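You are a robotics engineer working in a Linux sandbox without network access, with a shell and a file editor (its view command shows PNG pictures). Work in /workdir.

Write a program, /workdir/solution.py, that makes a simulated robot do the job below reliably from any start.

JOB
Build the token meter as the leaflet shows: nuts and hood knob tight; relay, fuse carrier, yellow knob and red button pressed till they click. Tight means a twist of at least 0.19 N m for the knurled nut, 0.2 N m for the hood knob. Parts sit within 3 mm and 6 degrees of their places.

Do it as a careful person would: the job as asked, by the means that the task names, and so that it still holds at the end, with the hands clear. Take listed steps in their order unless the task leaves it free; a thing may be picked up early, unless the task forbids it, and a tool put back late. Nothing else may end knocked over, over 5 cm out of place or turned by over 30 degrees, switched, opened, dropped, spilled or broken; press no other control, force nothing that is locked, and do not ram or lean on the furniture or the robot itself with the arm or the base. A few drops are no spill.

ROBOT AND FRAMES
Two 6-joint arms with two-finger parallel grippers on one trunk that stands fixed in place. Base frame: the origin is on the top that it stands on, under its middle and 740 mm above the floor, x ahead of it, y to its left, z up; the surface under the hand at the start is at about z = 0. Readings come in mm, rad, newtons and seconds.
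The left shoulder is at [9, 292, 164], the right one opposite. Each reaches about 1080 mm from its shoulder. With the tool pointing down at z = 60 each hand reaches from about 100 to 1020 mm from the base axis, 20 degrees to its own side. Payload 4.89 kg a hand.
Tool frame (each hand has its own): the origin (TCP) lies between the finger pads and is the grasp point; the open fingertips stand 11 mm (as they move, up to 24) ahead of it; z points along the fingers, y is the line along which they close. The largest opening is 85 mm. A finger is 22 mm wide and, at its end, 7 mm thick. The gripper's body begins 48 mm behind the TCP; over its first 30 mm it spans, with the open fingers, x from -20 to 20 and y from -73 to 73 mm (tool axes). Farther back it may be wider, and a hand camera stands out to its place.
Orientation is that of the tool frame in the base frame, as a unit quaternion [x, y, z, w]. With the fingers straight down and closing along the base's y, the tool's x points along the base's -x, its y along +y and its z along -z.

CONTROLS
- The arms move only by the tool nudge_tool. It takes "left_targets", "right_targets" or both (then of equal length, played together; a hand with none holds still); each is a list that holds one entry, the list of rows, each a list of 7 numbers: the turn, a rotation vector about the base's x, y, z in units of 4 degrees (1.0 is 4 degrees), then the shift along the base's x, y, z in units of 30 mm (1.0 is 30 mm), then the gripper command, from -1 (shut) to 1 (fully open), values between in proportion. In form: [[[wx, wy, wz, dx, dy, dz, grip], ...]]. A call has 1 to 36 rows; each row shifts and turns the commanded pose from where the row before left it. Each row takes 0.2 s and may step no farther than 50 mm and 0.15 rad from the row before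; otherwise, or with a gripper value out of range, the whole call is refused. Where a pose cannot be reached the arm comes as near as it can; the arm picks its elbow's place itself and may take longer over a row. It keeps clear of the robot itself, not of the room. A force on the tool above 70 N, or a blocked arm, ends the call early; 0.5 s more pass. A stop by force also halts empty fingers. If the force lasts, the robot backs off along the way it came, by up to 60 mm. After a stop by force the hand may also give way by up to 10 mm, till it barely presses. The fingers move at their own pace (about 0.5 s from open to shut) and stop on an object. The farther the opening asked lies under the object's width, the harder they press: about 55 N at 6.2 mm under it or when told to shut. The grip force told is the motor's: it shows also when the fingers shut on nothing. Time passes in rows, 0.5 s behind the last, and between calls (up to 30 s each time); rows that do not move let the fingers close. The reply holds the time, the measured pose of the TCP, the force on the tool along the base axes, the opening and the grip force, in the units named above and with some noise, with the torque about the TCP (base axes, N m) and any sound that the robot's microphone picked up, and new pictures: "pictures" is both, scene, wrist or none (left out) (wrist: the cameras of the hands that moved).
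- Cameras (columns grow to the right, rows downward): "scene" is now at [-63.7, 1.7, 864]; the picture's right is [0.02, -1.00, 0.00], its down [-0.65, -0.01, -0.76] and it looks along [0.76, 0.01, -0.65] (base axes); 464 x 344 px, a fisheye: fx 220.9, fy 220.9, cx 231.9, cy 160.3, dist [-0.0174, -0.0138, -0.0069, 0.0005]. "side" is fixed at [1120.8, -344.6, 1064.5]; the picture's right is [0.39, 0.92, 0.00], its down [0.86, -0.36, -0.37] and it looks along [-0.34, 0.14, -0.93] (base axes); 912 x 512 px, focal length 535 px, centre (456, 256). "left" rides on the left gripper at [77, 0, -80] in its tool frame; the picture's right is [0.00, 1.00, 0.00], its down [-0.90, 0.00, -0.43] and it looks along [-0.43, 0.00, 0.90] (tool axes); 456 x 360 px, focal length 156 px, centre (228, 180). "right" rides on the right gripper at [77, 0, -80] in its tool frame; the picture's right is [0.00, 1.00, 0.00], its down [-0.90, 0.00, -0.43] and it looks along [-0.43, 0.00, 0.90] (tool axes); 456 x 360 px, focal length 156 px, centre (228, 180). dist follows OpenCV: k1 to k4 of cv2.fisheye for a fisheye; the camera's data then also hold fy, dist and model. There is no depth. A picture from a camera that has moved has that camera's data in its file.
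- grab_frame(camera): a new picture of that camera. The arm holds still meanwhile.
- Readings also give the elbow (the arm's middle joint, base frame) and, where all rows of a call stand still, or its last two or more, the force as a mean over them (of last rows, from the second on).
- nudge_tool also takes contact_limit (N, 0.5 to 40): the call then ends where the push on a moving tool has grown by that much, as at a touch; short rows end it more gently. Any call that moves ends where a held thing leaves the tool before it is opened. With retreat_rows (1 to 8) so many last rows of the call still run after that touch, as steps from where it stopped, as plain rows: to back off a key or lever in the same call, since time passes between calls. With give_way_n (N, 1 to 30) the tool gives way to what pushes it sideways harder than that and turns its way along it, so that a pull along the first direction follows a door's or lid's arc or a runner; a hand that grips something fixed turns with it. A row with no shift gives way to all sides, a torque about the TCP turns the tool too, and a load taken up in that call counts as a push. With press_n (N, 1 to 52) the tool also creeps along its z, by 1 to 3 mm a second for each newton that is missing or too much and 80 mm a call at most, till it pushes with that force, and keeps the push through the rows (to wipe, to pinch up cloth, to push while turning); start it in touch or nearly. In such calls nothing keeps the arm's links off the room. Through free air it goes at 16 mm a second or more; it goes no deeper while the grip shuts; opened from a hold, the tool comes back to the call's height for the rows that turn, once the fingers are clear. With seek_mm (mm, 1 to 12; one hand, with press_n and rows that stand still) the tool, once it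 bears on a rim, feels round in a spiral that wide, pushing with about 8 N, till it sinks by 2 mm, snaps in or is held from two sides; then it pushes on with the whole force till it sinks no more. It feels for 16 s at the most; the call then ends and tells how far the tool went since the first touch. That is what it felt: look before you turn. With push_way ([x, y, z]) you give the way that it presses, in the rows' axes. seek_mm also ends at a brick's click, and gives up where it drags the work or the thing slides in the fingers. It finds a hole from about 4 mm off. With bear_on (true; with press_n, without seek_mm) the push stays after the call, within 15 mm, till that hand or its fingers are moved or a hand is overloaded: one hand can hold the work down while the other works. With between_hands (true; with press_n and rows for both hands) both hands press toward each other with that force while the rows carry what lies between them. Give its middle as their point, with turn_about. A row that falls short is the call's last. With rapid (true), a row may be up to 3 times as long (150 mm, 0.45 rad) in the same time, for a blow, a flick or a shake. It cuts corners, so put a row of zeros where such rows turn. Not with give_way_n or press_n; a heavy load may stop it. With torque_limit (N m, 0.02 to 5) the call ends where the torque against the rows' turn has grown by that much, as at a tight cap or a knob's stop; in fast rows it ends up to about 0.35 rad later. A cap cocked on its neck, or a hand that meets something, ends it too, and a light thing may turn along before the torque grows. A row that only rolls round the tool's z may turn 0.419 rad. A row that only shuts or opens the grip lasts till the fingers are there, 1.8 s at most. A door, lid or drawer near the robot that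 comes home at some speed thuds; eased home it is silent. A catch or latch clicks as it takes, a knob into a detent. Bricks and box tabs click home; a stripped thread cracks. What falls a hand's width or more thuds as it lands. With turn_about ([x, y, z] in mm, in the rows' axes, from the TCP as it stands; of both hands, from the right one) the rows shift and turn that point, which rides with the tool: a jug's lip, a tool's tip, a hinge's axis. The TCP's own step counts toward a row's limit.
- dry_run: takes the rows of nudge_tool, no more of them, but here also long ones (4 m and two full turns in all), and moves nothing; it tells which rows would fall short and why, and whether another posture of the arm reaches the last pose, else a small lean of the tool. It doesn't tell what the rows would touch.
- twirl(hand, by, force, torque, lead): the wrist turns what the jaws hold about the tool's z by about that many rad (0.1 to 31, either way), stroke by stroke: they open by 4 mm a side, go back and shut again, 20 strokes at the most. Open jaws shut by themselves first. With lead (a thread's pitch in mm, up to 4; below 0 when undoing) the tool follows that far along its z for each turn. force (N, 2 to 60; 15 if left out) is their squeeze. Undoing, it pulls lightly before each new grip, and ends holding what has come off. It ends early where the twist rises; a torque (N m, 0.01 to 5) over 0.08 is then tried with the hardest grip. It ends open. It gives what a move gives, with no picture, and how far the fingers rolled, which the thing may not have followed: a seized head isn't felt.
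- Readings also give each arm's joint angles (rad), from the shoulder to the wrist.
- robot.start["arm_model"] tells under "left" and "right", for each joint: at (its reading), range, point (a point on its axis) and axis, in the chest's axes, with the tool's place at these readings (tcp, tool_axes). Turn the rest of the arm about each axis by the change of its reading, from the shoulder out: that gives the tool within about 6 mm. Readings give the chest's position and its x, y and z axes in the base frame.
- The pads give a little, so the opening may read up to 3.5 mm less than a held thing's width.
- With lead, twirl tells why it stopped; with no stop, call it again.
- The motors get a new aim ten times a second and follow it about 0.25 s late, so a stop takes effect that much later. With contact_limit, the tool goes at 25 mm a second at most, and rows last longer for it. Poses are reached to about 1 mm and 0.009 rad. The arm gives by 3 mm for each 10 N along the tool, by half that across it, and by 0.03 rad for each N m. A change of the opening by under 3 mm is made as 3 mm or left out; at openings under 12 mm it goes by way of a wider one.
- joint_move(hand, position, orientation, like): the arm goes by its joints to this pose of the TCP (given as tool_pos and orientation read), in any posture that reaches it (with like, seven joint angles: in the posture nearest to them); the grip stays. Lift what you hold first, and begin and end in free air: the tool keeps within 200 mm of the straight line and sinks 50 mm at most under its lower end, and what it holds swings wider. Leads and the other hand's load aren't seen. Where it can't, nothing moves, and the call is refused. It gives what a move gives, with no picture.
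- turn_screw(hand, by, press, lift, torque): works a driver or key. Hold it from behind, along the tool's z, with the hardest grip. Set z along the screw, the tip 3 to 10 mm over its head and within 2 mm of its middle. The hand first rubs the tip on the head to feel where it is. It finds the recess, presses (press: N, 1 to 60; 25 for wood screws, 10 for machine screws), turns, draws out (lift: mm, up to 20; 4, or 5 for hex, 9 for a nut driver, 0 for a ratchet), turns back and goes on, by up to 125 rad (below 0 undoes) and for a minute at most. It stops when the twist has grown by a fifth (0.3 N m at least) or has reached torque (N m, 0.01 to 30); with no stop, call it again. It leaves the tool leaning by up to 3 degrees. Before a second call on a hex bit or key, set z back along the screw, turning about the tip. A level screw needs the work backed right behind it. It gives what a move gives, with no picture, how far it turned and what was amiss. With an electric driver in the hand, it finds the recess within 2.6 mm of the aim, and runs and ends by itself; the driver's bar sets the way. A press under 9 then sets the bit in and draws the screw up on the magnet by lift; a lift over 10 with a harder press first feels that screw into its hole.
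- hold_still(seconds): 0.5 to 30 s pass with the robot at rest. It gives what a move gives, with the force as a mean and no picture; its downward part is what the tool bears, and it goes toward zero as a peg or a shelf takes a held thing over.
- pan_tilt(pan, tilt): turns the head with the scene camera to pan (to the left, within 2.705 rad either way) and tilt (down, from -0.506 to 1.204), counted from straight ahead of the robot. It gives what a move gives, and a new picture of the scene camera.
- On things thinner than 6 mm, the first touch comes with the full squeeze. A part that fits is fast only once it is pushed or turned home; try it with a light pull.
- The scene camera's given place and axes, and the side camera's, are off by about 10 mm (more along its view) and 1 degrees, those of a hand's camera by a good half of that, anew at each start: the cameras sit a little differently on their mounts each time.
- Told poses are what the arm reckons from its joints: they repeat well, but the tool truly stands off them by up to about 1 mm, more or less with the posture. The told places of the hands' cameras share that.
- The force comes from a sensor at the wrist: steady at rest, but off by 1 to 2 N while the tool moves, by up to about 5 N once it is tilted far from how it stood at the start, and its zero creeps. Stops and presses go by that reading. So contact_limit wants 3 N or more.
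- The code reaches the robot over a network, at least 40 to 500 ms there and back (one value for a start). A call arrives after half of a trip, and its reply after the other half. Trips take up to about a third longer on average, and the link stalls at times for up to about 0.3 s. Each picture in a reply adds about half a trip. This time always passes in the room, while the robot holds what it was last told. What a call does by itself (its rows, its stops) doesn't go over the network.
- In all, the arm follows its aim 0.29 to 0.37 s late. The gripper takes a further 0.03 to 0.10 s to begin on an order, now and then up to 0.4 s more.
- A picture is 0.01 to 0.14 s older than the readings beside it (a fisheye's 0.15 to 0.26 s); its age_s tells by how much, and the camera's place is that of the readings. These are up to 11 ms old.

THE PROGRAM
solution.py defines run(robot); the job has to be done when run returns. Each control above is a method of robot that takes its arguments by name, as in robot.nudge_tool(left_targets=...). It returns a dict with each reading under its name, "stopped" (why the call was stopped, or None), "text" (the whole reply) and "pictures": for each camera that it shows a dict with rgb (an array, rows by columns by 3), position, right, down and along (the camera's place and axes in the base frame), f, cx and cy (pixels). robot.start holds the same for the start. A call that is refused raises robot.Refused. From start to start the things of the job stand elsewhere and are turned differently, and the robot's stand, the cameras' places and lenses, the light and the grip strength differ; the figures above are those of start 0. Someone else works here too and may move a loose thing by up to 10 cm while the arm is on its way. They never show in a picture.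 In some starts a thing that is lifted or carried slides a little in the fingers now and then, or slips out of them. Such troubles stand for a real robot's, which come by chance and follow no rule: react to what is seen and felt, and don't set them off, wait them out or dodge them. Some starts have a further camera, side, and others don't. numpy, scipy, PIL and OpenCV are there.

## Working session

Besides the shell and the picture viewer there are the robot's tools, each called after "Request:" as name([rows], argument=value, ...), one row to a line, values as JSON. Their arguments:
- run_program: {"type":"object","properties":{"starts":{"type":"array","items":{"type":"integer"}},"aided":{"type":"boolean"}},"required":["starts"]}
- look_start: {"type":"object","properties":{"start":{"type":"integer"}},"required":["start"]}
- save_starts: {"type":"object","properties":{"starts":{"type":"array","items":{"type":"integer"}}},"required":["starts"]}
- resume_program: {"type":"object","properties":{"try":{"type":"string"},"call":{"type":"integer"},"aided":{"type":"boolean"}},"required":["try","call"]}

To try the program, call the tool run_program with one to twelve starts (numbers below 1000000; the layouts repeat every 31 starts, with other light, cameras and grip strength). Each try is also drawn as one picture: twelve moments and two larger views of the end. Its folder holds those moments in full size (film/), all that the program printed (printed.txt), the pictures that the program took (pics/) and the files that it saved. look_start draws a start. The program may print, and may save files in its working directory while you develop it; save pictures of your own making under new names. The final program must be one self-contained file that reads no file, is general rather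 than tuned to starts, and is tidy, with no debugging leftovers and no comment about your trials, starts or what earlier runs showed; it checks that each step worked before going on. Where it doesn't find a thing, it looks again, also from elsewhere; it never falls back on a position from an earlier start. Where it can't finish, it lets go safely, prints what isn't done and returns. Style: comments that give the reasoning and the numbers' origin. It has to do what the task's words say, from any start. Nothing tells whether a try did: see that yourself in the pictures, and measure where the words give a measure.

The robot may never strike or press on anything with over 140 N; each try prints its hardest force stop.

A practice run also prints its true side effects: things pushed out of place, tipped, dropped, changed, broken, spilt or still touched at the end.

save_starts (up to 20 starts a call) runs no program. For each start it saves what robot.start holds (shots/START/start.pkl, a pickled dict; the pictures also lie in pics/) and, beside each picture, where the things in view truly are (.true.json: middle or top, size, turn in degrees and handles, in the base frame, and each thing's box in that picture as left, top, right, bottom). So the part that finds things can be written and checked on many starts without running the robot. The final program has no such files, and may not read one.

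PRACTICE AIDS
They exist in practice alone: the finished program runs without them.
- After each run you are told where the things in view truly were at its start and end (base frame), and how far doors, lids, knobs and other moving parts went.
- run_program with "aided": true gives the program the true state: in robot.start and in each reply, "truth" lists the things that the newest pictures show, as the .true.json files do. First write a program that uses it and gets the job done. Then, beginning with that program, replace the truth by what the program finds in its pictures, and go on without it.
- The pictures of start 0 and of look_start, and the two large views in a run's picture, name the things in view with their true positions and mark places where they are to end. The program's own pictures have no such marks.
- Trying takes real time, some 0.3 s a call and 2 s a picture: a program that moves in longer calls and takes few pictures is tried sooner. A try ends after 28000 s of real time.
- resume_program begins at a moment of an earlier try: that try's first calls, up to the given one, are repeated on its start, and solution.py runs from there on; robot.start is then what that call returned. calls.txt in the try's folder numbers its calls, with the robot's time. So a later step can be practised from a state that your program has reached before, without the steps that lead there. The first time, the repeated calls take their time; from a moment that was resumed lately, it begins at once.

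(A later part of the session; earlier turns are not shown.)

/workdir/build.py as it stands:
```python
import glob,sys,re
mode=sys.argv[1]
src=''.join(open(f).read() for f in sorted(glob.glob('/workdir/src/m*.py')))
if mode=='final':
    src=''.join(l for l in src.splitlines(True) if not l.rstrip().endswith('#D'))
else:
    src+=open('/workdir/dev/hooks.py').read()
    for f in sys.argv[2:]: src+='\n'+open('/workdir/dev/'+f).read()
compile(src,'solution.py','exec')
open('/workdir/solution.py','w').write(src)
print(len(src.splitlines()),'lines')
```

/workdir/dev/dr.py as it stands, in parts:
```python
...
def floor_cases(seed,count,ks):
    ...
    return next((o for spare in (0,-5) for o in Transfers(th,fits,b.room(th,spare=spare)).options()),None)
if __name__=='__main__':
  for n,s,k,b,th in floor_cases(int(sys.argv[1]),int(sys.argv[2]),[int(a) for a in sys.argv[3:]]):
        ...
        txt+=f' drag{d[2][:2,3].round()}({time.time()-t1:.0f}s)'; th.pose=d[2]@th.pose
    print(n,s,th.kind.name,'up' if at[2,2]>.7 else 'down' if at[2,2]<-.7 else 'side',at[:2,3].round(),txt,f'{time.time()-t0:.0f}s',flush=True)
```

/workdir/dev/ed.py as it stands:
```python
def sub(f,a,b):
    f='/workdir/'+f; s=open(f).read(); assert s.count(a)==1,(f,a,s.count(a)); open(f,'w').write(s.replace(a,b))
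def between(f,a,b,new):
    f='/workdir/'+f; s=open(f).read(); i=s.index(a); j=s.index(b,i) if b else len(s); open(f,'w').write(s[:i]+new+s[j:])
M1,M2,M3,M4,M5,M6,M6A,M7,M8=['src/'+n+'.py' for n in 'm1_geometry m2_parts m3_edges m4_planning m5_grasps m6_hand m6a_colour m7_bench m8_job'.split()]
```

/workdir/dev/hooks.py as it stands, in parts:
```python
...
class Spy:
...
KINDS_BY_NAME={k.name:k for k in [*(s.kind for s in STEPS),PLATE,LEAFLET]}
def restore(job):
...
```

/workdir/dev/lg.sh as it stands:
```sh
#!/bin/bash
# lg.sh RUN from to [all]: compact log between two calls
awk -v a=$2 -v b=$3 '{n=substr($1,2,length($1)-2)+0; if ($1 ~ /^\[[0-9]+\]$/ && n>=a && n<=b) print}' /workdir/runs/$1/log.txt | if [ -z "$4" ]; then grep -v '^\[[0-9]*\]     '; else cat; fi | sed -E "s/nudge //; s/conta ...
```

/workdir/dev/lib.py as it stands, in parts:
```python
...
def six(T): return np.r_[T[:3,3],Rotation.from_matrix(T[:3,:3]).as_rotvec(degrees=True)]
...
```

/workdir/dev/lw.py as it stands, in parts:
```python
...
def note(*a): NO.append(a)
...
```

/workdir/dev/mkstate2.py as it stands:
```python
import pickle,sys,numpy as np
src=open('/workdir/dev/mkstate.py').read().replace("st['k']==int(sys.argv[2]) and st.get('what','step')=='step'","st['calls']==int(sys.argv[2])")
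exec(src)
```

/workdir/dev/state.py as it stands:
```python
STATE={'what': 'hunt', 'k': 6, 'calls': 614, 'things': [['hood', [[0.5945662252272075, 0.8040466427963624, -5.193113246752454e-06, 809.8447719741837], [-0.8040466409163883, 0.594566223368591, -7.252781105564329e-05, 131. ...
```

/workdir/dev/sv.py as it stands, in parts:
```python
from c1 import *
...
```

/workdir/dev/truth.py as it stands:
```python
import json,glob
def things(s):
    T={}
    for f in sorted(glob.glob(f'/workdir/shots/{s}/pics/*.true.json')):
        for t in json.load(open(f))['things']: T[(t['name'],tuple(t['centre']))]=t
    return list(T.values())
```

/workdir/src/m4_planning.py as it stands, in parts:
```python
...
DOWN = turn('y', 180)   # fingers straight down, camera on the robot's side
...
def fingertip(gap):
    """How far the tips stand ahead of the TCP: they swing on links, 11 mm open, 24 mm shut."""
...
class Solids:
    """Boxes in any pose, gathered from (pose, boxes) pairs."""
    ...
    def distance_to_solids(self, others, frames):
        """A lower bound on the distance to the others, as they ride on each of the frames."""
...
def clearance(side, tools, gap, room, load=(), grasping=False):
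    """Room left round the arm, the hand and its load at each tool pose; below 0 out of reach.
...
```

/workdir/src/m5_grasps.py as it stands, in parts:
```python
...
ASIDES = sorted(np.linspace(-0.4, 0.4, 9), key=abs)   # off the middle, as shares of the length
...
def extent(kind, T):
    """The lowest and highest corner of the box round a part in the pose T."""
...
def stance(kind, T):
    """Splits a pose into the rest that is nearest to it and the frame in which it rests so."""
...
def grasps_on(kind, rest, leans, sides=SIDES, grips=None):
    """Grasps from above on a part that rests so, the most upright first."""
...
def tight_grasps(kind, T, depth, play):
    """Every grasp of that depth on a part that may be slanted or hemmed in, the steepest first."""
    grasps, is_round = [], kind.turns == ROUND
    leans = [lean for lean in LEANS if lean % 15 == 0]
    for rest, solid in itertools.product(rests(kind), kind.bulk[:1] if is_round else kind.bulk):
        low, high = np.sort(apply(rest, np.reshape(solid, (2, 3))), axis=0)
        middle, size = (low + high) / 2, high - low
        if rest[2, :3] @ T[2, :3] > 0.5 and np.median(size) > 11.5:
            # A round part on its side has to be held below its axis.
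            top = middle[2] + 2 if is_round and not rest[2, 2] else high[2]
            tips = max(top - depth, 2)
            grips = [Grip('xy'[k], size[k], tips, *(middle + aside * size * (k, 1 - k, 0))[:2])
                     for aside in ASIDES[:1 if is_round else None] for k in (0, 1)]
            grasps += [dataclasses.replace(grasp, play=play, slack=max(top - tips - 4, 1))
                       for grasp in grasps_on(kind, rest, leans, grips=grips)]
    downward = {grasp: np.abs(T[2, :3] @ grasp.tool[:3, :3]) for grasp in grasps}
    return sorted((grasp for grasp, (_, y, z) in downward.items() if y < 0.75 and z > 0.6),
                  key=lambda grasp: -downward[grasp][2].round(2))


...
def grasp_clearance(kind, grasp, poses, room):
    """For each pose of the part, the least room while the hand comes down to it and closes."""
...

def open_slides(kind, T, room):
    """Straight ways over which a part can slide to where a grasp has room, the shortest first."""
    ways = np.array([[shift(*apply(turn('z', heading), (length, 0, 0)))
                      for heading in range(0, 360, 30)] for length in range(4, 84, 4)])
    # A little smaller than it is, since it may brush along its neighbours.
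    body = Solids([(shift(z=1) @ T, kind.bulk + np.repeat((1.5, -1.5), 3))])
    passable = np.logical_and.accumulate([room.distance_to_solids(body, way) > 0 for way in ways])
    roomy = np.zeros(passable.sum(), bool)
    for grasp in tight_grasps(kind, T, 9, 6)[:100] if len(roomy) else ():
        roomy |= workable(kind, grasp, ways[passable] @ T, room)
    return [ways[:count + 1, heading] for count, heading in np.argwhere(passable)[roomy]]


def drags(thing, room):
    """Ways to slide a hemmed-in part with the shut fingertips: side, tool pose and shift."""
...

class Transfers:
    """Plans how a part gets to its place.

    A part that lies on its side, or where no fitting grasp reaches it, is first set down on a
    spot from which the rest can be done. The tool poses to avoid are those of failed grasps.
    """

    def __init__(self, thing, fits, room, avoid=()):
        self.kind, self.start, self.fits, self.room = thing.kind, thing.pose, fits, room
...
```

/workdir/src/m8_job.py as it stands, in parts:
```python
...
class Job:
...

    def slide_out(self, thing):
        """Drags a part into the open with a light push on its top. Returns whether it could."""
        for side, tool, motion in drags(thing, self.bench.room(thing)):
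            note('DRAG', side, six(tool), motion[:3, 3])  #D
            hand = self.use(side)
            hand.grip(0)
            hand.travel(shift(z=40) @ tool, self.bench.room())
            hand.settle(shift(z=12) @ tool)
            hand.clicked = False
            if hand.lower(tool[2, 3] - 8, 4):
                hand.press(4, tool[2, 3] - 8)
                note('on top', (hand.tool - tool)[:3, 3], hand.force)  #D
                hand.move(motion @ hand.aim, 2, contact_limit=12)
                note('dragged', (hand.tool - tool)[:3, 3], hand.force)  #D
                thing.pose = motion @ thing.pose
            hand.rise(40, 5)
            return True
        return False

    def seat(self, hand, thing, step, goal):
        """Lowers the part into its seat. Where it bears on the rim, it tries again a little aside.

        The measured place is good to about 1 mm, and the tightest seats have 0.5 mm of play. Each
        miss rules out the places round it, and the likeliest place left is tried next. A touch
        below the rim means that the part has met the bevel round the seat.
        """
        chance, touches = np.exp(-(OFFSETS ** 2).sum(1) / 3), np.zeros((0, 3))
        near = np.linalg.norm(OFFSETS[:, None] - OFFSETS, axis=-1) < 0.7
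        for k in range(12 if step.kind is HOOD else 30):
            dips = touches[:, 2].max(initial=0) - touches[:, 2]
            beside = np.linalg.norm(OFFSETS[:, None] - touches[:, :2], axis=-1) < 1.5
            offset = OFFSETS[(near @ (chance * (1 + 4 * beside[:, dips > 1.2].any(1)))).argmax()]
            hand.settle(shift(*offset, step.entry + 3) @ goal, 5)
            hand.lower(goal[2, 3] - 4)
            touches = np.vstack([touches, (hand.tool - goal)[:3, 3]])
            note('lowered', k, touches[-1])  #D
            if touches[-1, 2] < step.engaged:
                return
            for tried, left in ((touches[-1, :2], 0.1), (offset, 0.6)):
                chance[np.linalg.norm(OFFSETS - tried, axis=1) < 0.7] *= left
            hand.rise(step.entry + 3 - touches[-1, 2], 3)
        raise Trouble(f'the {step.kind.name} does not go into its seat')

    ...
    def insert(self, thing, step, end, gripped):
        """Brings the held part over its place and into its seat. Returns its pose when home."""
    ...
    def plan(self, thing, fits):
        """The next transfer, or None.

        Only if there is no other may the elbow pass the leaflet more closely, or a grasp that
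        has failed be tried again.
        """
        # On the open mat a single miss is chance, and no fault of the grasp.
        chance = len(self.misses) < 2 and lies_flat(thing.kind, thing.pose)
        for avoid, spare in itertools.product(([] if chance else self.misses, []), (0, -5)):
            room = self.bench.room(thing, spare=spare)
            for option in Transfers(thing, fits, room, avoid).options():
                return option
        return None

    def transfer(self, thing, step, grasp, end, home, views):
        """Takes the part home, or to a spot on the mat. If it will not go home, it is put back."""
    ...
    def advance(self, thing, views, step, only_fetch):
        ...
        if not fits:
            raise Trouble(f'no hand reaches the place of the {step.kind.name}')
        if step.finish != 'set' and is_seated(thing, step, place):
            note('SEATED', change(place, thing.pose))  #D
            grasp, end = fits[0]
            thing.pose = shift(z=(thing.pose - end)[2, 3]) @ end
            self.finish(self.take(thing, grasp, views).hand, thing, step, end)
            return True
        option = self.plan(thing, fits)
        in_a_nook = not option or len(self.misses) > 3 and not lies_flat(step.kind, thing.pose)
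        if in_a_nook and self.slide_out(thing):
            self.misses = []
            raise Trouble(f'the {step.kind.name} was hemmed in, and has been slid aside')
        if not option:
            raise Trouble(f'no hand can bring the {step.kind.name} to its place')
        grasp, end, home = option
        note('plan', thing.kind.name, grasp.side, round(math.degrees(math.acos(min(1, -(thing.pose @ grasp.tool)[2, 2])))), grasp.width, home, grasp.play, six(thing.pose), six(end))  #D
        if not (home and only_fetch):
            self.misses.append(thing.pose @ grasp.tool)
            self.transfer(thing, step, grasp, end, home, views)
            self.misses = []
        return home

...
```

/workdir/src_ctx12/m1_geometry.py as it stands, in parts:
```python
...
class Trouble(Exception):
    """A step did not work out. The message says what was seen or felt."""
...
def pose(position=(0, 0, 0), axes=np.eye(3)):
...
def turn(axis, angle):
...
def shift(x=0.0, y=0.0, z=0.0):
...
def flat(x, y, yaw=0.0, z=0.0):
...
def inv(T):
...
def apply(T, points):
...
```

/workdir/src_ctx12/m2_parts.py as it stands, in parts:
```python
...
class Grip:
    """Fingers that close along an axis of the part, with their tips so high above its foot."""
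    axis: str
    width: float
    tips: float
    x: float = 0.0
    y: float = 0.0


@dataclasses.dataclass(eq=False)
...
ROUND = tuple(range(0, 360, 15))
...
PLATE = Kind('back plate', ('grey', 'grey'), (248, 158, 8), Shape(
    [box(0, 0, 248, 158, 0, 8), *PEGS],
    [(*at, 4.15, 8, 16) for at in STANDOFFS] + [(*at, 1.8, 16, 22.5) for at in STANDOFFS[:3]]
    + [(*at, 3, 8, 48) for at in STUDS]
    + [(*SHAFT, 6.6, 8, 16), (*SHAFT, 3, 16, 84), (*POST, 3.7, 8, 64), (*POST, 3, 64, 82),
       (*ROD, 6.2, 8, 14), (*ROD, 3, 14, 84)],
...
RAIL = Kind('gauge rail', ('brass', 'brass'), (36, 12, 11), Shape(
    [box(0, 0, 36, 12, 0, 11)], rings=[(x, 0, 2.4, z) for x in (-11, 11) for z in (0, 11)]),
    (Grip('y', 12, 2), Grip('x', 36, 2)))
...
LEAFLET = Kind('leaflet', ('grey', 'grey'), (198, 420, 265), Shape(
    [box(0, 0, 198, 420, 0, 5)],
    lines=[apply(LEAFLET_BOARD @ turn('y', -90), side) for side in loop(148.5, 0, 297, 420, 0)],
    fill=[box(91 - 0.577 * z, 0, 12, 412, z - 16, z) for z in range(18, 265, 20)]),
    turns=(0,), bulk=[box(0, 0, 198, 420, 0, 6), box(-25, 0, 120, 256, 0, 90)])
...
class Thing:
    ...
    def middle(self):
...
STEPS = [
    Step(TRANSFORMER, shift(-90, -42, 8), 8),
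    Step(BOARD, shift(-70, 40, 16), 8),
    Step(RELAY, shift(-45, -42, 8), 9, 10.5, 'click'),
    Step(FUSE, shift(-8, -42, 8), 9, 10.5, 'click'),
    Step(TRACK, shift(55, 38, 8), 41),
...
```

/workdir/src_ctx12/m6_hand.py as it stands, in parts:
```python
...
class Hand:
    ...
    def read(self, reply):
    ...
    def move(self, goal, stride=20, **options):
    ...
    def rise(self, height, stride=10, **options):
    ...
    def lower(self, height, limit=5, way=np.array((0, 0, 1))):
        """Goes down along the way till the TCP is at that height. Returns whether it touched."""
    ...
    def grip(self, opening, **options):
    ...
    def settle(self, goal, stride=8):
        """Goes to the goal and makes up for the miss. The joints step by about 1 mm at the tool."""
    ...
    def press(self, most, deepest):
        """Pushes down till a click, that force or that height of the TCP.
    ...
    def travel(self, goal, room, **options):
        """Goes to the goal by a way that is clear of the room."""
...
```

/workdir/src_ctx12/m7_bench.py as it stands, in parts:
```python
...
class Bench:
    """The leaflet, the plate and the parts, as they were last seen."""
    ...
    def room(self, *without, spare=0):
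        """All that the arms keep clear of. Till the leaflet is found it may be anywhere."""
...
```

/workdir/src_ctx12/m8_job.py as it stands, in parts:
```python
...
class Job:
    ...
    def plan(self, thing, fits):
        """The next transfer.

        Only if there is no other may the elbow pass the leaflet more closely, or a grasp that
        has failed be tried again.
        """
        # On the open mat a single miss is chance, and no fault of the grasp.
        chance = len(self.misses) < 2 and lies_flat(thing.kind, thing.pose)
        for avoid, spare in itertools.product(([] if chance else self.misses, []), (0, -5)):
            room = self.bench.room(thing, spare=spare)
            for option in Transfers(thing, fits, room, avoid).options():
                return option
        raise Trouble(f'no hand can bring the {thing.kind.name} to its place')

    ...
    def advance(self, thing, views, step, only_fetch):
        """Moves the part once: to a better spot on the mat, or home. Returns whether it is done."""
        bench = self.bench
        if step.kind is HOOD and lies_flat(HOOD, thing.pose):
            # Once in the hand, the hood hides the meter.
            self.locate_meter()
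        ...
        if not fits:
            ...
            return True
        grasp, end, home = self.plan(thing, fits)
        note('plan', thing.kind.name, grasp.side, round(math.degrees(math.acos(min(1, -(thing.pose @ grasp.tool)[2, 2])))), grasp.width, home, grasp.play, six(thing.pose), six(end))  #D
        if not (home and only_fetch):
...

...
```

```bash
cd /workdir/dev; export OMP_NUM_THREADS=1 OPENBLAS_NUM_THREADS=1; grep -E "identify|DRAG" ../runs/028_start149/log.txt | head -3; cat > dr3.py <<'EOF'
from mv2 import *
exec(open('state.py').read())
st=STATE; b=Bench(); b.things=[Thing(KINDS_BY_NAME[n],np.array(T),f,u) for n,T,f,u in st['things']]; b.plate=next(t for t in b.things if t.kind is PLATE); b.leaflet=Thing(LEAFLET,np.array(st['leaflet']))
th=next(t for t in b.things if t.kind is RAIL); th.pose=flat(777.2,-190.1,-87,7.6)
kind,T=th.kind,th.pose; room=b.room(th); at=inv(b.plate.pose)@T
print(six(at),six(b.plate.pose))
ways = np.array([[shift(*apply(turn('z', heading), (length, 0, 0))) for heading in range(0, 360, 30)] for length in range(4, 84, 4)])
body = Solids([(shift(z=1) @ T, kind.bulk + np.repeat((1.5, -1.5), 3))])
passable = np.logical_and.accumulate([room.distance_to_solids(body, way) > 0 for way in ways])
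print(passable.sum(0)*4)
W=open_slides(kind,T,room); print([w[-1][:2,3].round() for w in W][:10])
offsets = [aside * axis for aside in (0, -0.25, 0.25) for axis in T[:3, :3].T * kind.size]
points = np.unique([(th.middle() + offset)[:2].round() for offset in offsets], axis=0)
for lean in (0,15,30,45):
    tips = np.array([flat(*point, heading, extent(kind, T)[1][2]) @ turn('y', lean) @ flat(-7.5, 0, roll, fingertip(0)) @ DOWN for point in points for heading in ROUND for roll in (0, 90, 180, 270)])
    c=clearance('right',tips,0,room,(),True); c2=np.min([clearance('right',shift(z=z)@tips,0,room,(),True) for z in (0,20,40)],0); print(lean,c.max(),(c>1).sum(),c2.max(),(c2>1).sum())
print(next(drags(th,room),None))
EOF
python3 dr3.py
```

```text
[623] identify gauge rail 2.09 [ 777.24 -190.07    7.3     0.39   -0.2   -87.1 ] [0. 0. 1.]
[639] identify gauge rail 2.1 [ 777.06 -189.85    7.71    0.63    0.21  -86.71] [0. 0. 1.]
[655] identify gauge rail 1.99 [ 777.11 -189.98    7.75    0.69   -0.29  -85.95] [0. 0. 1.]Traceback (most recent call last):
  File "/workdir/dev/dr3.py", line 3, in <module>
    st=STATE; b=Bench(); b.things=[Thing(KINDS_BY_NAME[n],np.array(T),f,u) for n,T,f,u in st['things']]; b.plate=next(t for t in b.things if t.kind is PLATE); b.leaflet=Thing(LEAFLET,np.array(st['leaflet']))
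                                         ^^^^^^^^^^^^^
NameError: name 'KINDS_BY_NAME' is not defined
```

```bash
cd /workdir/dev; export OMP_NUM_THREADS=1 OPENBLAS_NUM_THREADS=1; sed -i '2i KINDS_BY_NAME={k.name:k for k in [*(s.kind for s in STEPS),PLATE,LEAFLET]}' dr3.py; python3 dr3.py; cat lib.py | head -20
```

```text
[  59.71    9.2     7.58   -0.03   -0.02 -176.76] [ 786.15 -249.84    0.      0.03   -0.     89.76]
[80 80 20 80  0  0  0  0  0 64 60 80]
[array([ 0., 60.]), array([ 0., 64.]), array([ 0., 68.]), array([ 0., 72.]), array([ 0., 76.]), array([ 0., 80.])]
0 10.575340661017094 141 10.575340661017094 141
15 8.543890471047497 92 8.543890471047497 92
30 6.601919204714207 40 6.601919204714207 40
45 0.0 0 0.0 0
None
import glob,pickle,time,sys
sys.path.insert(0,'/workdir/dev')
for f in sorted(glob.glob('/workdir/src/m*.py')): exec(compile(open(f).read(),f,'exec'))
from truth import things
np.set_printoptions(precision=2,suppress=True,linewidth=170)
KIND={'cash cup':CUP,'fuse carrier':FUSE,'gauge rail':RAIL,'hood knob':HOOD_KNOB,'knurled nut':NUT,'meter hood':HOOD,'minutes knob':MINUTES_KNOB,'relay':RELAY,'return button':BUTTON,'round magnet':MAGNET,'timer board':BOARD,'token track':TRACK,'track cover':COVER,'transformer':TRANSFORMER}
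PL=pickle.load(open('/workdir/dev/plates.pkl','rb'))
def true_world(s):
    s%=31; out=[];leaf=None
    for t in things(s):
        x,y,z=t['centre']
        if 'leaflet' in t['name']: leaf=flat(x,y,t['yaw']-90); continue
        k=KIND[t['name']]; T=flat(x,y,t['yaw'])
        if t['tilt']: T=T@resting(k,turn('y',-90))
        out.append(Thing(k,T))
    plate=flat(785,min((-150,-200,-250),key=lambda y:abs(y-PL[s][1])),90)
    return out,plate,leaf
def six(T): return np.r_[T[:3,3],Rotation.from_matrix(T[:3,:3]).as_rotvec(degrees=True)]
VERBOSE=[False]; DETAIL=[]
def note(*a):
```

```bash
cd /workdir; sed -i 's/for grasp in tight_grasps(kind, T, 9, 6)\[:100\]/for grasp in tight_grasps(kind, T, 6, 12)[:100]/' src/m5_grasps.py; cd dev; export OMP_NUM_THREADS=1 OPENBLAS_NUM_THREADS=1; python3 dr3.py; (timeout 500 python3 dr.py 1 30 6 > /tmp/dr6.txt 2>&1 & timeout 500 python3 dr.py 1 50 5 > /tmp/dr5.txt 2>&1; wait); grep -h NOGR /tmp/dr6.txt /tmp/dr5.txt; cd ..; python3 build.py dev state.py
```

```text
[  59.71    9.2     7.58   -0.03   -0.02 -176.76] [ 786.15 -249.84    0.      0.03   -0.     89.76]
[80 80 20 80  0  0  0  0  0 64 60 80]
[array([24.,  0.]), array([28.,  0.]), array([24., 14.]), array([ 24., -14.]), array([32.,  0.]), array([28., 16.]), array([ 28., -16.]), array([36.,  0.]), array([31., 18.]), array([ 31., -18.])]
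0 10.575340661017094 141 10.575340661017094 141
15 8.543890471047497 92 8.543890471047497 92
30 6.601919204714207 40 6.601919204714207 40
45 0.0 0 0.0 0
('right', array([[   0.71,   -0.71,   -0.  ,  782.3 ],
       [  -0.71,   -0.71,    0.  , -195.3 ],
       [  -0.  ,    0.  ,   -1.  ,   42.84],
       [   0.  ,    0.  ,    0.  ,    1.  ]]), array([[ 1.,  0.,  0., 24.],
       [ 0.,  1.,  0.,  0.],
       [ 0.,  0.,  1.,  0.],
       [ 0.,  0.,  0.,  1.]]))
12 26 gauge rail up [-101.   -2.]  NOGRASP drag[ -0. -28.](1s) ok p10 10s
13 15 gauge rail up [114.  19.]  NOGRASP drag[12. 21.](4s) ok p10 14s
18 12 gauge rail up [-13. -19.]  NOGRASP drag[ 0. 20.](2s) ok p6 12s
5 3 magnet side [-72.  71.]  NOGRASP drag[-10.   6.](3s) ok p10 4s
12 15 magnet up [-57. -12.]  NOGRASP NODRAG(2s) 11s
13 11 magnet up [-38.   7.]  NOGRASP NODRAG(1s) 10s
15 3 magnet side [ 73. -15.]  NOGRASP drag[ 0. 48.](2s) ok p10 4s
25 25 magnet up [-74.   6.]  NOGRASP NODRAG(1s) 9s
28 23 magnet up [-19. -63.]  NOGRASP drag[8. 0.](3s) ok p6 13s
35 10 magnet side [7. 2.]  NOGRASP NODRAG(1s) 2s
38 28 magnet up [-73.  -3.]  NOGRASP NODRAG(1s) 10s
45 13 magnet up [-57. -16.]  NOGRASP NODRAG(2s) 11s
46 15 magnet side [-45. -13.]  NOGRASP NODRAG(1s) 2s
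2287 lines
```

Request:
resume_program(try="027_start149", call=614)

```text
start 149: the program ran to its end; ended at 2707 s after 211 calls; force stops 0; side effects: none; picture: runs/029_start149/film.png
truly, at the start (base frame, mm): timer board middle [643.0, -484.0, 13.0], turned -18.0 degrees; transformer middle [595.0, -576.0, 16.0], turned 2.0 degrees; token track middle [875.0, -428.0, 12.0], turned 163.0 degrees; gauge rail middle [929.0, -317.0, 6.0], turned -74.0 degrees; round magnet middle [908.0, -268.0, 9.0], turned 165.0 degrees; track cover middle [956.0, -111.0, 9.0], turned 92.0 degrees; cash cup middle [887.0, -579.0, 20.0], turned -25.0 degrees; meter hood middle [811.0, 132.0, 41.0], turned -54.0 degrees; relay middle [768.0, -435.0, 10.0], turned 134.0 degrees; fuse carrier middle [674.0, -349.0, 6.0], turned 107.0 degrees; knurled nut middle [989.0, 50.0, 8.0], turned -79.0 degrees; knurled nut middle [979.0, -212.0, 8.0], turned -127.0 degrees; hood knob middle [813.0, -73.0, 9.0], turned -61.0 degrees; minutes knob middle [682.0, -562.0, 9.0], turned -142.0 degrees; return button middle [873.0, -95.0, 9.0], turned -54.0 degrees
truly, at the end (base frame, mm): timer board middle [746.0, -320.0, 29.0], turned 89.0 degrees; transformer middle [827.0, -340.0, 24.0], turned -90.0 degrees; token track middle [748.0, -195.0, 20.0], turned 90.0 degrees; gauge rail middle [777.0, -190.0, 14.0], turned 93.0 degrees; round magnet middle [740.0, -182.0, 22.0], turned -57.0 degrees; track cover middle [956.0, -111.0, 9.0], turned 92.0 degrees; cash cup middle [887.0, -579.0, 20.0], turned -25.0 degrees; meter hood middle [811.0, 132.0, 41.0], turned -54.0 degrees; relay middle [828.0, -295.0, 24.0], turned 90.0 degrees; fuse carrier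 middle [828.0, -258.0, 23.0], turned 90.0 degrees; knurled nut middle [989.0, 50.0, 8.0], turned -79.0 degrees; knurled nut middle [979.0, -212.0, 8.0], turned -127.0 degrees; hood knob middle [813.0, -73.0, 9.0], turned -61.0 degrees; minutes knob middle [682.0, -562.0, 9.0], turned -142.0 degrees; return button middle [873.0, -95.0, 9.0], turned -54.0 degrees
gauge rail: the gauge rail was hemmed in, and has been slid aside
gauge rail: the gauge rail was hemmed in, and has been slid aside
gauge rail: the gauge rail was hemmed in, and has been slid aside
gauge rail: the gauge rail was hemmed in, and has been slid aside
gauge rail: the gauge rail was hemmed in, and has been slid aside
gauge rail: the gauge rail was hemmed in, and has been slid aside
gauge rail: the gauge rail was hemmed in, and has been slid aside
gauge rail: the gauge rail was hemmed in, and has been slid aside
Stopped: the gauge rail could not be fitted. Not fitted: gauge rail, track cover, knurled nut, knurled nut, cash cup, hood, hood knob, red button, yellow knob
```

```bash
cd /workdir; dev/lg.sh 029_start149 622 668 all | grep -v "pic" | cut -c1-150; grep -E "on top|dragged" runs/029_start149/log.txt
```

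```text
[623] trace [ 775.73 -188.59 6.75] 4
[623] identify gauge rail 2.07 [ 777.14 -190.06 7.29 0.03 -0.35 92.91] [0. 0. 1.]
[623] DRAG right [ 782.3 -195.3 42.62 -166.3 68.88 0. ] [24. 0. 0.]
[624] r 2 t 1741.4 [776.5, -227.4, 78.4] F [0.3, -0.9, 0.8] gap 0.0 39.5 
[625] r 36 t 1749.5 [783.2, -204.0, 135.2] F [0.3, -0.9, 0.6] gap 0.0 38.9 
[626] r 7 t 1751.7 [784.0, -200.7, 109.6] F [0.1, -0.5, 0.9] gap 0.0 39.3 
[627] r 3 {'cl': 15} t 1754.0 [784.6, -200.5, 83.1] F [-0.1, -0.6, 1.1] gap 0.0 39.3 
[628] r 4 t 1755.6 [783.7, -200.4, 54.8] F [0.4, -0.1, 0.6] gap 0.0 39.2 
[629] r 1 t 1756.6 [782.5, -197.0, 54.5] F [0.2, -0.6, 0.8] gap 0.0 39.5 
[630] r 1 t 1757.6 [783.1, -194.6, 54.9] F [-0.2, -0.9, 1.2] gap 0.0 39.7 
[631] r 1 t 1758.6 [782.5, -195.7, 54.8] F [0.5, -0.8, 1.2] gap 0.0 39.4 
[632] r 11 {'cl': 4} t 1761.0 [782.3, -195.6, 42.7] F [0.6, -0.9, 1.2] gap 0.0 41.8 TOUCH 
[633] r 3 t 1762.4 [782.4, -195.6, 42.6] F [-1.5, -1.2, 7.3] gap 0.0 45.0 
[633] on top [ 0.1 -0.3 -0.02] [-1.5 -1.2 7.3]
[634] r 12 {'cl': 12} t 1763.8 [785.7, -195.7, 42.6] F [3.0, 0.5, 5.3] gap 0.0 43.0 TOUCH 
[634] dragged [ 3.4 -0.4 -0.02] [3. 0.5 5.3]
[635] r 8 t 1766.2 [784.2, -195.6, 79.8] F [0.5, -0.7, 0.1] gap 0.0 39.3 
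[635] TROUBLE the gauge rail was hemmed in, and has been slid aside
[636] r 10 {'cl': 15} t 1769.1 [783.9, -195.6, 129.8] F [0.6, 0.2, 0.0] gap 0.0 38.6 
[640] r 36 t 1794.7 [745.4, -235.2, 138.0] F [0.7, -0.2, 0.4] gap 85.2 0.1 
[641] meter [-0.07 0.26 0.05 0.01] 0.81
[641] meter [-0.51 0.1 0.01 0.02 0.22 -0.43 0.07 0.02 0.47 0. ] 0.82
[644] lead [ 775.12 -188.09 6.75] 0.47
[645] r 7 t 1818.1 [802.6, -210.3, 102.8] F [1.0, -0.4, 1.2] gap 85.2 0.0 
[648] r 36 t 1835.3 [750.0, -210.5, 125.4] F [0.1, -0.3, 1.1] gap 85.2 0.1 
[649] r 10 t 1838.1 [744.3, -211.7, 102.2] F [-0.1, -0.7, 1.6] gap 85.2 0.1 
[651] trace [ 775.12 -188.09 6.75] 4
[651] identify gauge rail 2.08 [ 777.1 -189.86 7.7 -0.02 -0.39 93.91] [0. 0. 1.]
[651] DRAG right [ 781.3 -192.3 43.03 -166.3 68.88 0. ] [24. 0. 0.]
[652] r 2 t 1875.7 [774.5, -229.1, 79.7] F [0.2, -0.4, 0.7] gap 0.0 40.3 
[653] r 36 t 1883.7 [780.5, -202.6, 137.0] F [0.3, -1.0, 1.0] gap 0.0 40.1 
[654] r 7 t 1885.9 [782.0, -199.1, 111.1] F [0.2, 0.0, 0.9] gap 0.0 40.1 
[655] r 3 {'cl': 15} t 1888.2 [781.5, -199.1, 84.5] F [0.4, 0.2, 1.2] gap 0.0 40.6 
[656] r 4 t 1889.8 [781.7, -199.3, 56.4] F [0.2, 0.0, 1.3] gap 0.0 39.9 
[657] r 1 t 1890.8 [781.2, -193.8, 55.3] F [0.6, -1.2, 1.2] gap 0.0 40.8 
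[658] r 1 t 1891.8 [781.9, -192.2, 55.5] F [0.5, -0.3, 0.8] gap 0.0 39.7 
[659] r 1 t 1892.8 [780.8, -192.0, 55.0] F [0.1, -0.3, 0.6] gap 0.0 39.8 
[660] r 10 {'cl': 4} t 1895.3 [781.3, -192.0, 42.6] F [0.9, -0.1, 1.5] gap 0.0 44.9 TOUCH 
[661] r 3 t 1896.7 [781.3, -192.0, 42.5] F [-1.1, -0.6, 7.7] gap 0.0 44.2 
[661] on top [-0. 0.3 -0.53] [-1.1 -0.6 7.7]
[662] r 12 {'cl': 12} t 1898.2 [785.3, -192.3, 42.7] F [3.2, -0.3, 5.5] gap 0.0 44.4 TOUCH 
[662] dragged [ 4. 0. -0.33] [ 3.2 -0.3 5.5]
[663] r 8 t 1900.6 [784.0, -192.0, 80.1] F [0.2, 0.4, 0.2] gap 0.0 40.0 
[663] TROUBLE the gauge rail was hemmed in, and has been slid aside
[664] r 10 {'cl': 15} t 1903.4 [783.8, -191.9, 129.4] F [0.5, -0.2, 0.6] gap 0.0 40.0 
[668] r 36 t 1929.0 [745.1, -236.7, 138.2] F [0.5, -1.0, 0.8] gap 85.2 0.0 
[668] resync (8.305047194744523, 0.11459917358110001)
[633] on top [ 0.1  -0.3  -0.02] [-1.5 -1.2  7.3]
[634] dragged [ 3.4  -0.4  -0.02] [3.  0.5 5.3]
[661] on top [-0.    0.3  -0.53] [-1.1 -0.6  7.7]
[662] dragged [ 4.    0.   -0.33] [ 3.2 -0.3  5.5]
[686] on top [ 0.3 -0.3 -0.6] [-1.5 -0.3  7.7]
[687] dragged [ 3.7 -0.2 -0.6] [2.4 0.3 5.8]
[712] on top [-0.1  -0.1  -0.36] [-1.2 -1.1  7.3]
[713] dragged [ 2.3  -0.5  -0.26] [3.  0.6 5.5]
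[739] on top [-0.2   0.3  -0.12] [-1.4 -0.4  7.3]
[740] dragged [ 4.8   0.7  -0.22] [0.3 0.4 5.7]
[766] on top [ 0.4  -0.1   0.07] [-0.7 -0.8  7.6]
[767] dragged [ 2.7  -0.4   0.07] [ 0.7 -0.3  5.7]
[794] on top [-0.15  0.3  -0.31] [-1.5 -0.8  7. ]
[795] dragged [ 2.25 -0.1  -0.41] [ 3.  -0.3  5.6]
[821] on top [0.4  0.1  0.01] [-1.1 -0.6  7. ]
[822] dragged [ 3.5   0.5  -0.09] [1.6 0.2 3.2]
```

```bash
cd /workdir; grep -A14 -E '^\[(632|634)\]' runs/029_start149/text.txt | cut -c1-420 | head -40; python3 dev/v2.py 029_start149:623:inspect:777,-190,14,60 2>&1 | tail -3
```

```text
[632] nudge_tool {'contact_limit': 4} time_s: 1761.0
left_tool_pos: [498.9, 450.4, 380.4]
left_orientation: [0.002, 1.0, 0.001, 0.0]
left_ft_force: [-0.4, -0.6, -0.3]
left_moment: [0.07, -0.05, -0.02]
left_finger_gap: 85.2
left_grip_force: 0.1
left_joint angles: [-0.377, -0.168, 0.0, 1.637, 1.47, 1.573, -0.38]
left_elbow: [-2.9, 387.0, 583.0]
right_tool_pos: [782.3, -195.6, 42.7]
right_orientation: [0.924, -0.383, 0.002, 0.002]
right_ft_force: [0.6, -0.9, 1.2]
right_moment: [0.16, 0.08, 0.0]
right_finger_gap: 0.0
right_grip_force: 41.8
--
[634] nudge_tool {'contact_limit': 12} time_s: 1763.8
left_tool_pos: [498.8, 450.5, 380.5]
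left_orientation: [0.002, 1.0, 0.001, 0.0]
left_ft_force: [-0.3, -0.4, -0.3]
left_moment: [0.03, -0.04, -0.01]
left_finger_gap: 85.2
left_grip_force: 0.1
left_joint angles: [-0.377, -0.168, 0.0, 1.637, 1.47, 1.573, -0.38]
left_elbow: [-2.9, 387.0, 583.0]
right_tool_pos: [785.7, -195.7, 42.6]
right_orientation: [0.924, -0.383, 0.001, 0.0]
right_ft_force: [3.0, 0.5, 5.3]
right_moment: [0.13, 0.01, -0.02]
right_finger_gap: 0.0
right_grip_force: 43.0
```

View /workdir/pics/m.png

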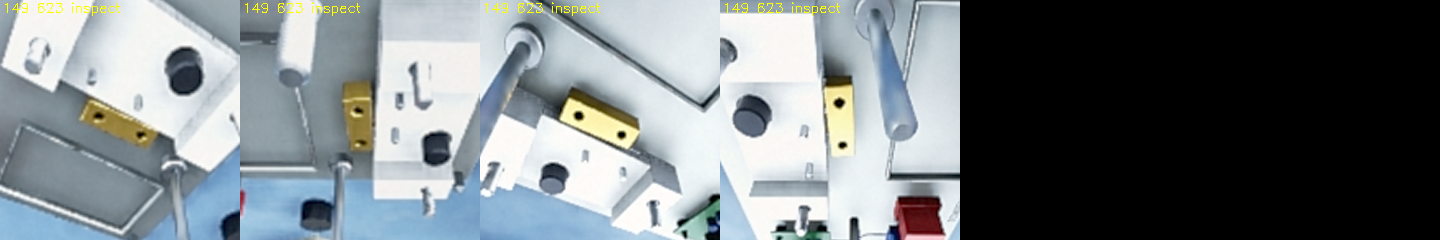

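```bash
cd /workdir; cat > dev/x_drag.py <<'EOF'
def run(robot):
    robot=Spy(robot); job=Job(robot); restore(job); b=job.bench; hand=job.hands['right']
    th=next(t for t in b.things if t.kind is RAIL); th.pose=flat(777.2,-190.1,-87,7.6)
    tool=flat(777.5,-197,135,18.6+fingertip(0))@DOWN
    tool=flat(777.5,-197,0,18.6+fingertip(0))@pose(axes=next(drags(th,b.room(th)))[1][:3,:3])
    print(clearance('right',tool,0,b.room(th),(),True))
    hand.grip(0); hand.travel(shift(z=40)@tool,b.room()); hand.settle(shift(z=12)@tool)
    hand.lower(tool[2,3]-8,4); hand.clicked=False; hand.press(4,tool[2,3]-8); print(hand.tool[:3,3],hand.force)
    for k in range(10):
        hand.move(shift(2)@hand.aim,2); print(hand.tool[:3,3],hand.force)
    hand.rise(40,5)
EOF
python3 build.py dev state.py x_drag.py
```

```text
2299 lines
```

Request:
resume_program(try="027_start149", call=614)

```text
start 149: the program crashed; ended at 1701 s after 18 calls; force stops 1, the hardest at 70 N; side effects: none; picture: runs/030_start149/film.png
truly, at the start (base frame, mm): timer board middle [643.0, -484.0, 13.0], turned -18.0 degrees; transformer middle [595.0, -576.0, 16.0], turned 2.0 degrees; token track middle [875.0, -428.0, 12.0], turned 163.0 degrees; gauge rail middle [929.0, -317.0, 6.0], turned -74.0 degrees; round magnet middle [908.0, -268.0, 9.0], turned 165.0 degrees; track cover middle [956.0, -111.0, 9.0], turned 92.0 degrees; cash cup middle [887.0, -579.0, 20.0], turned -25.0 degrees; meter hood middle [811.0, 132.0, 41.0], turned -54.0 degrees; relay middle [768.0, -435.0, 10.0], turned 134.0 degrees; fuse carrier middle [674.0, -349.0, 6.0], turned 107.0 degrees; knurled nut middle [989.0, 50.0, 8.0], turned -79.0 degrees; knurled nut middle [979.0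, -212.0, 8.0], turned -127.0 degrees; hood knob middle [813.0, -73.0, 9.0], turned -61.0 degrees; minutes knob middle [682.0, -562.0, 9.0], turned -142.0 degrees; return button middle [873.0, -95.0, 9.0], turned -54.0 degrees
truly, at the end (base frame, mm): timer board middle [746.0, -320.0, 29.0], turned 89.0 degrees; transformer middle [827.0, -340.0, 24.0], turned -90.0 degrees; token track middle [748.0, -195.0, 20.0], turned 90.0 degrees; gauge rail middle [777.0, -190.0, 13.0], turned 93.0 degrees; track cover middle [956.0, -111.0, 9.0], turned 92.0 degrees; cash cup middle [887.0, -579.0, 20.0], turned -25.0 degrees; meter hood middle [811.0, 132.0, 41.0], turned -54.0 degrees; relay middle [828.0, -295.0, 24.0], turned 90.0 degrees; fuse carrier middle [828.0, -258.0, 23.0], turned 90.0 degrees; knurled nut middle [989.0, 50.0, 8.0], turned -79.0 degrees; knurled nut middle [979.0, -212.0, 8.0], turned -127.0 degrees; hood knob middle [813.0, -73.0, 9.0], turned -61.0 degrees; minutes knob middle [682.0, -562.0, 9.0], turned -142.0 degrees; return button middle [873.0, -95.0, 9.0], turned -54.0 degrees; meter back plate middle [786.0, -250.0, 42.0], turned 90.0 degrees; meter leaflet middle [502.0, -219.0, 133.0], turned 87.0 degrees
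[0.]
[ 777.8 -196.7   43.6] [-1.7 -1.4  7.3]
[ 778.7 -196.5   43.4] [-3.5 -2.9  7.7]
[ 780.4 -196.4   43.6] [-4.3 -1.9  8.4]
[ 782.4 -196.4   42.4] [-3.6  0.5  6.8]
[ 784.9 -196.    42.6] [-3.7  0.2  6.9]
[ 786.9 -196.4   42.7] [-3.2  0.4  7. ]
[ 788.6 -196.4   43. ] [-3.2  0.3  7.5]
[ 791.4 -196.3   43.7] [-2.2  0.9  9.1]
Traceback (most recent call last):
  File "solution.py", line 2298, in run
    hand.move(shift(2)@hand.aim,2); print(hand.tool[:3,3],hand.force)
    ~~~~~~~~~^^^^^^^^^^^^^^^^^^^^^
  File "solution.py", line 1110, in move
    return self.send(from_chart(steps_between(a, b, stride, 6)), **options)
           ~~~~~~~~~^^^^^^^^^^^^^^^^^^^^^^^^^^^^^^^^^^^^^^^^^^^^^^^^^^^^^^^
  File "solution.py", line 1094, in send
    raise Trouble(stopped)
<run_path>.Trouble: stopped in row 1 (right hand): the force on the tool passed its limit at 70 N (the readings are from after the stop); the commanded pose is now the measured one
```

```bash
cd /workdir/dev; export OMP_NUM_THREADS=1 OPENBLAS_NUM_THREADS=1; cat > dr4.py <<'EOF'
from dr import *
import dr, mv2, lib
KINDS_BY_NAME={k.name:k for k in [*(s.kind for s in STEPS),PLATE,LEAFLET]}
def case149():
    g={}; exec(open('state.py').read(),g); st=g['STATE']
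    b=Bench(); b.things=[Thing(KINDS_BY_NAME[n],np.array(T),f,u) for n,T,f,u in st['things']]; b.plate=next(t for t in b.things if t.kind is PLATE); b.leaflet=Thing(LEAFLET,np.array(st['leaflet']))
    th=next(t for t in b.things if t.kind is RAIL); th.pose=flat(777.2,-190.1,-87,7.6); return 0,149,6,b,th
def hard():
    yield case149()
    for c in floor_cases(1,30,[6]):
        if c[0] in (12,13,18): yield c
    for c in floor_cases(1,50,[5]):
        if c[0] in (5,12,13,15,25,28,35,38,45,46): yield c
if __name__=='__main__':
  for n,s,k,b,th in hard():
    kind,T=th.kind,th.pose; room=b.room(th); at=inv(b.plate.pose)@T; t0=time.time()
    rest=stance(kind,T)[1]; low,high=extent(kind,rest); size=high-low; best=[]
    for depth in (9,6):
        tips=max(high[2]-depth,2)
        grips=[Grip('xy'[k],size[k],tips,*(a*np.array((k,1-k)))) for k in (0,1) for a in np.linspace(-1,1,9)*((size[1-k]/2+3) if kind is RAIL else 5)]
        G=[dataclasses.replace(g,play=5) for g in grasps_on(kind,rest,(0,-7,7,-15,15,-22,22,-30,30),['right'],grips)]
        best.append(max(grasp_clearance(kind,g,T,room)[0] for g in G))
    print(n,kind.name,at[:3,3].round(),np.array(best),f'{time.time()-t0:.0f}s',flush=True)
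EOF
python3 dr4.py
```

```text
0 gauge rail [60.  9.  8.] [0. 0.] 1s
12 gauge rail [-101.   -2.    8.] [0. 0.] 1s
13 gauge rail [114.  19.   8.] [0. 0.] 1s
18 gauge rail [-13. -19.   8.] [0. 0.] 1s
5 magnet [-72.  71.  15.] [1.4  2.16] 1s
12 magnet [-57. -12.   8.] [0.   0.09] 7s
13 magnet [-38.   7.   8.] [0.   1.12] 8s
15 magnet [ 73. -15.  15.] [4.69 4.69] 1s
25 magnet [-74.   6.   8.] [0.4  1.22] 9s
28 magnet [-19. -63.   8.] [1.15 1.15] 7s
35 magnet [ 7.  2. 15.] [0. 0.] 1s
38 magnet [-73.  -3.   8.] [1.66 1.98] 9s
45 magnet [-57. -16.   8.] [0.15 0.93] 8s
46 magnet [-45. -13.  15.] [0. 0.] 1s
```

```bash
cd /workdir; cat > /tmp/e7.py <<'EOF'
import sys; sys.path.insert(0,'/workdir/dev')
from ed import *
between(M5,'def open_slides(kind, T, room):','class Transfers:','')
between(M8,'    def slide_out(self, thing):','    def seat(self, hand','')
sub(M8,'"""The next transfer, or None.','"""The next transfer.')
sub(M8,'''                return option
        return None
''','''                return option
        raise Trouble(f'no hand can bring the {thing.kind.name} to its place')
''')
between(M8,'        option = self.plan(thing, fits)\n',"        note('plan'",'        grasp, end, home = self.plan(thing, fits)\n')
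sub(M5,'''            # A round part on its side has to be held below its axis.
            top = middle[2] + 2 if is_round and not rest[2, 2] else high[2]
            tips = max(top - depth, 2)
            grips = [Grip('xy'[k], size[k], tips, *(middle + aside * size * (k, 1 - k, 0))[:2])
                     for aside in ASIDES[:1 if is_round else None] for k in (0, 1)]
            grasps += [dataclasses.replace(grasp, play=play, slack=max(top - tips - 4, 1))
                       for grasp in grasps_on(kind, rest, leans, grips=grips)]
''','''            # A round part on its side has to be held below its axis.
            top = middle[2] + 2 if is_round and not rest[2, 2] else high[2]
            tips = max(top - depth, 2)
            # A pad meets a round part along a line, which must stay on the pad.
            asides = np.outer((0, -5, 5), np.ones(3)) if is_round else np.outer(ASIDES, size)
            grips = [Grip('xy'[k], size[k], tips, *(middle + aside * (k, 1 - k, 0))[:2])
                     for aside in asides for k in (0, 1)]
            grasps += [dataclasses.replace(grasp, play=play, slack=max(top - tips - 4, 1))
                       for grasp in grasps_on(kind, rest, leans, grips=grips)]
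''')
EOF
python3 /tmp/e7.py; diff -r src_ctx12 src | head -120; grep -n "def tool_for" -A8 src/m5_grasps.py
```

```text
diff -r src_ctx12/m4_planning.py src/m4_planning.py
156,157c156,157
<     of a grid gets the least height that leaves 15 mm of room, and a step costs as much as that
<     height, more so near the table's far edge. The hand turns in step with its progress.
---
>     of a grid gets the least height that leaves 15 mm of room, and a step costs the more, the higher
>     it is and the nearer the table's far edge. The hand turns in step with its progress.
160c160
<     grid = grid[cdist(grid, grid[:2]).sum(1) < math.dist(*grid[:2]) + 200]
---
>     grid = grid[cdist(grid, grid[:2]).sum(1) < math.dist(*grid[:2]) + 300]
172c172,174
<     costs = ((steps + np.abs(heights - heights[:, None])) * np.maximum(heights, heights[:, None])
---
>     # A step 45 mm up, over the meter, counts as five along the mat.
>     risks = np.maximum(heights, heights[:, None]).clip(20) - 14
>     costs = ((steps + np.abs(heights - heights[:, None])) * risks
diff -r src_ctx12/m5_grasps.py src/m5_grasps.py
105,106c105,108
<             grips = [Grip('xy'[k], size[k], tips, *(middle + aside * size * (k, 1 - k, 0))[:2])
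<                      for aside in ASIDES[:1 if is_round else None] for k in (0, 1)]
---
>             # A pad meets a round part along a line, which must stay on the pad.
>             asides = np.outer((0, -5, 5), np.ones(3)) if is_round else np.outer(ASIDES, size)
>             grips = [Grip('xy'[k], size[k], tips, *(middle + aside * (k, 1 - k, 0))[:2])
>                      for aside in asides for k in (0, 1)]
diff -r src_ctx12/m8_job.py src/m8_job.py
187c187,189
<         for area in (around(at, 250), AREA, AREA):
---
>         best = (0.0, was, [])
>         # A part in a shadow scores low. That will do once the rest of the mat shows no better.
>         for area, enough in ((around(at, 250), 1.2), (AREA, 1.0), (AREA, 0.85)):
192d193
<             best = (0.0, was, [])
203c204
<             if best[0] > 1.2 * SURE:
---
>             if best[0] > enough * SURE:
308a310,312
>         # The click may come 2 mm short of home.
>         if hand.clicked and hand.tool[2, 3] > home + 0.5 and hand.force[2] < 40:
>             hand.rise(-3, 1)
319c323
<             hand.press(55, top[2, 3] - 3)
---
>             hand.press(50, top[2, 3] - 3)
24:def tool_for(grip, yaw, lean):
25-    """The tool pose for a grip, leaning about the closing line so that the pads stay flat."""
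26-    a = math.radians(abs(lean))
27-    # The pad's end has cut corners; this is how far they hang below a point 8 mm up the pad.
28-    hang = max(8 * math.cos(a) + 8 * math.sin(a), 5 * math.cos(a) + 11 * math.sin(a))
29-    return (flat(grip.x, grip.y, yaw + (90 if grip.axis == 'x' else 0), grip.tips + hang)
30-            @ turn('y', lean) @ DOWN @ shift(z=8 - fingertip(grip.width)))
31-
32-
```

```bash
cd /workdir; cat > /tmp/e8.py <<'EOF'
import sys; sys.path.insert(0,'/workdir/dev')
from ed import *
sub(M5,'''            asides = np.outer((0, -5, 5), np.ones(3)) if is_round else np.outer(ASIDES, size)
            grips = [Grip('xy'[k], size[k], tips, *(middle + aside * (k, 1 - k, 0))[:2])
                     for aside in asides for k in (0, 1)]
''','''            asides = np.outer((0, -5, 5), (1, 1)) if is_round else np.outer(ASIDES, size[1::-1])
            grips = [Grip('xy'[k], size[k], tips, *middle[:2], aside[k])
                     for aside in asides for k in (0, 1)]
''')
sub(M5,'''            @ turn('y', lean) @ DOWN @ shift(z=8 - fingertip(grip.width)))
''','''            @ shift(grip.aside) @ turn('y', lean) @ DOWN @ shift(z=8 - fingertip(grip.width)))
''')
sub(M2,'''    x: float = 0.0
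    y: float = 0.0
''','''    x: float = 0.0
    y: float = 0.0
    aside: float = 0.0   # from (x, y) along the faces of the pads
''')
EOF
python3 /tmp/e8.py; python3 build.py dev; cd dev; export OMP_NUM_THREADS=1 OPENBLAS_NUM_THREADS=1; (timeout 560 python3 dr.py 1 30 6 > /tmp/dr6.txt 2>&1 & timeout 560 python3 dr.py 1 50 5 > /tmp/dr5.txt 2>&1; wait); grep -h NOGR /tmp/dr6.txt; grep -v 'p10\|p6' /tmp/dr5.txt;  wc -l /tmp/dr?.txt
```

```text
2226 lines
12 26 gauge rail up [-101.   -2.]  NOGRASP 10s
13 15 gauge rail up [114.  19.]  NOGRASP 12s
18 12 gauge rail up [-13. -19.]  NOGRASP 12s
5 3 magnet side [-72.  71.]  ok p5 1s
12 15 magnet up [-57. -12.]  NOGRASP 34s
13 11 magnet up [-38.   7.]  NOGRASP 35s
25 25 magnet up [-74.   6.]  ok p5 11s
27 1 magnet up [-98.  69.]  ok p5 13s
35 10 magnet side [7. 2.]  NOGRASP 3s
38 28 magnet up [-73.  -3.]  ok p5 13s
41 21 magnet up [-43.   6.]  ok p5 11s
45 13 magnet up [-57. -16.]  NOGRASP 28s
46 15 magnet side [-45. -13.]  NOGRASP 3s
  50 /tmp/dr5.txt
  30 /tmp/dr6.txt
  80 total
```

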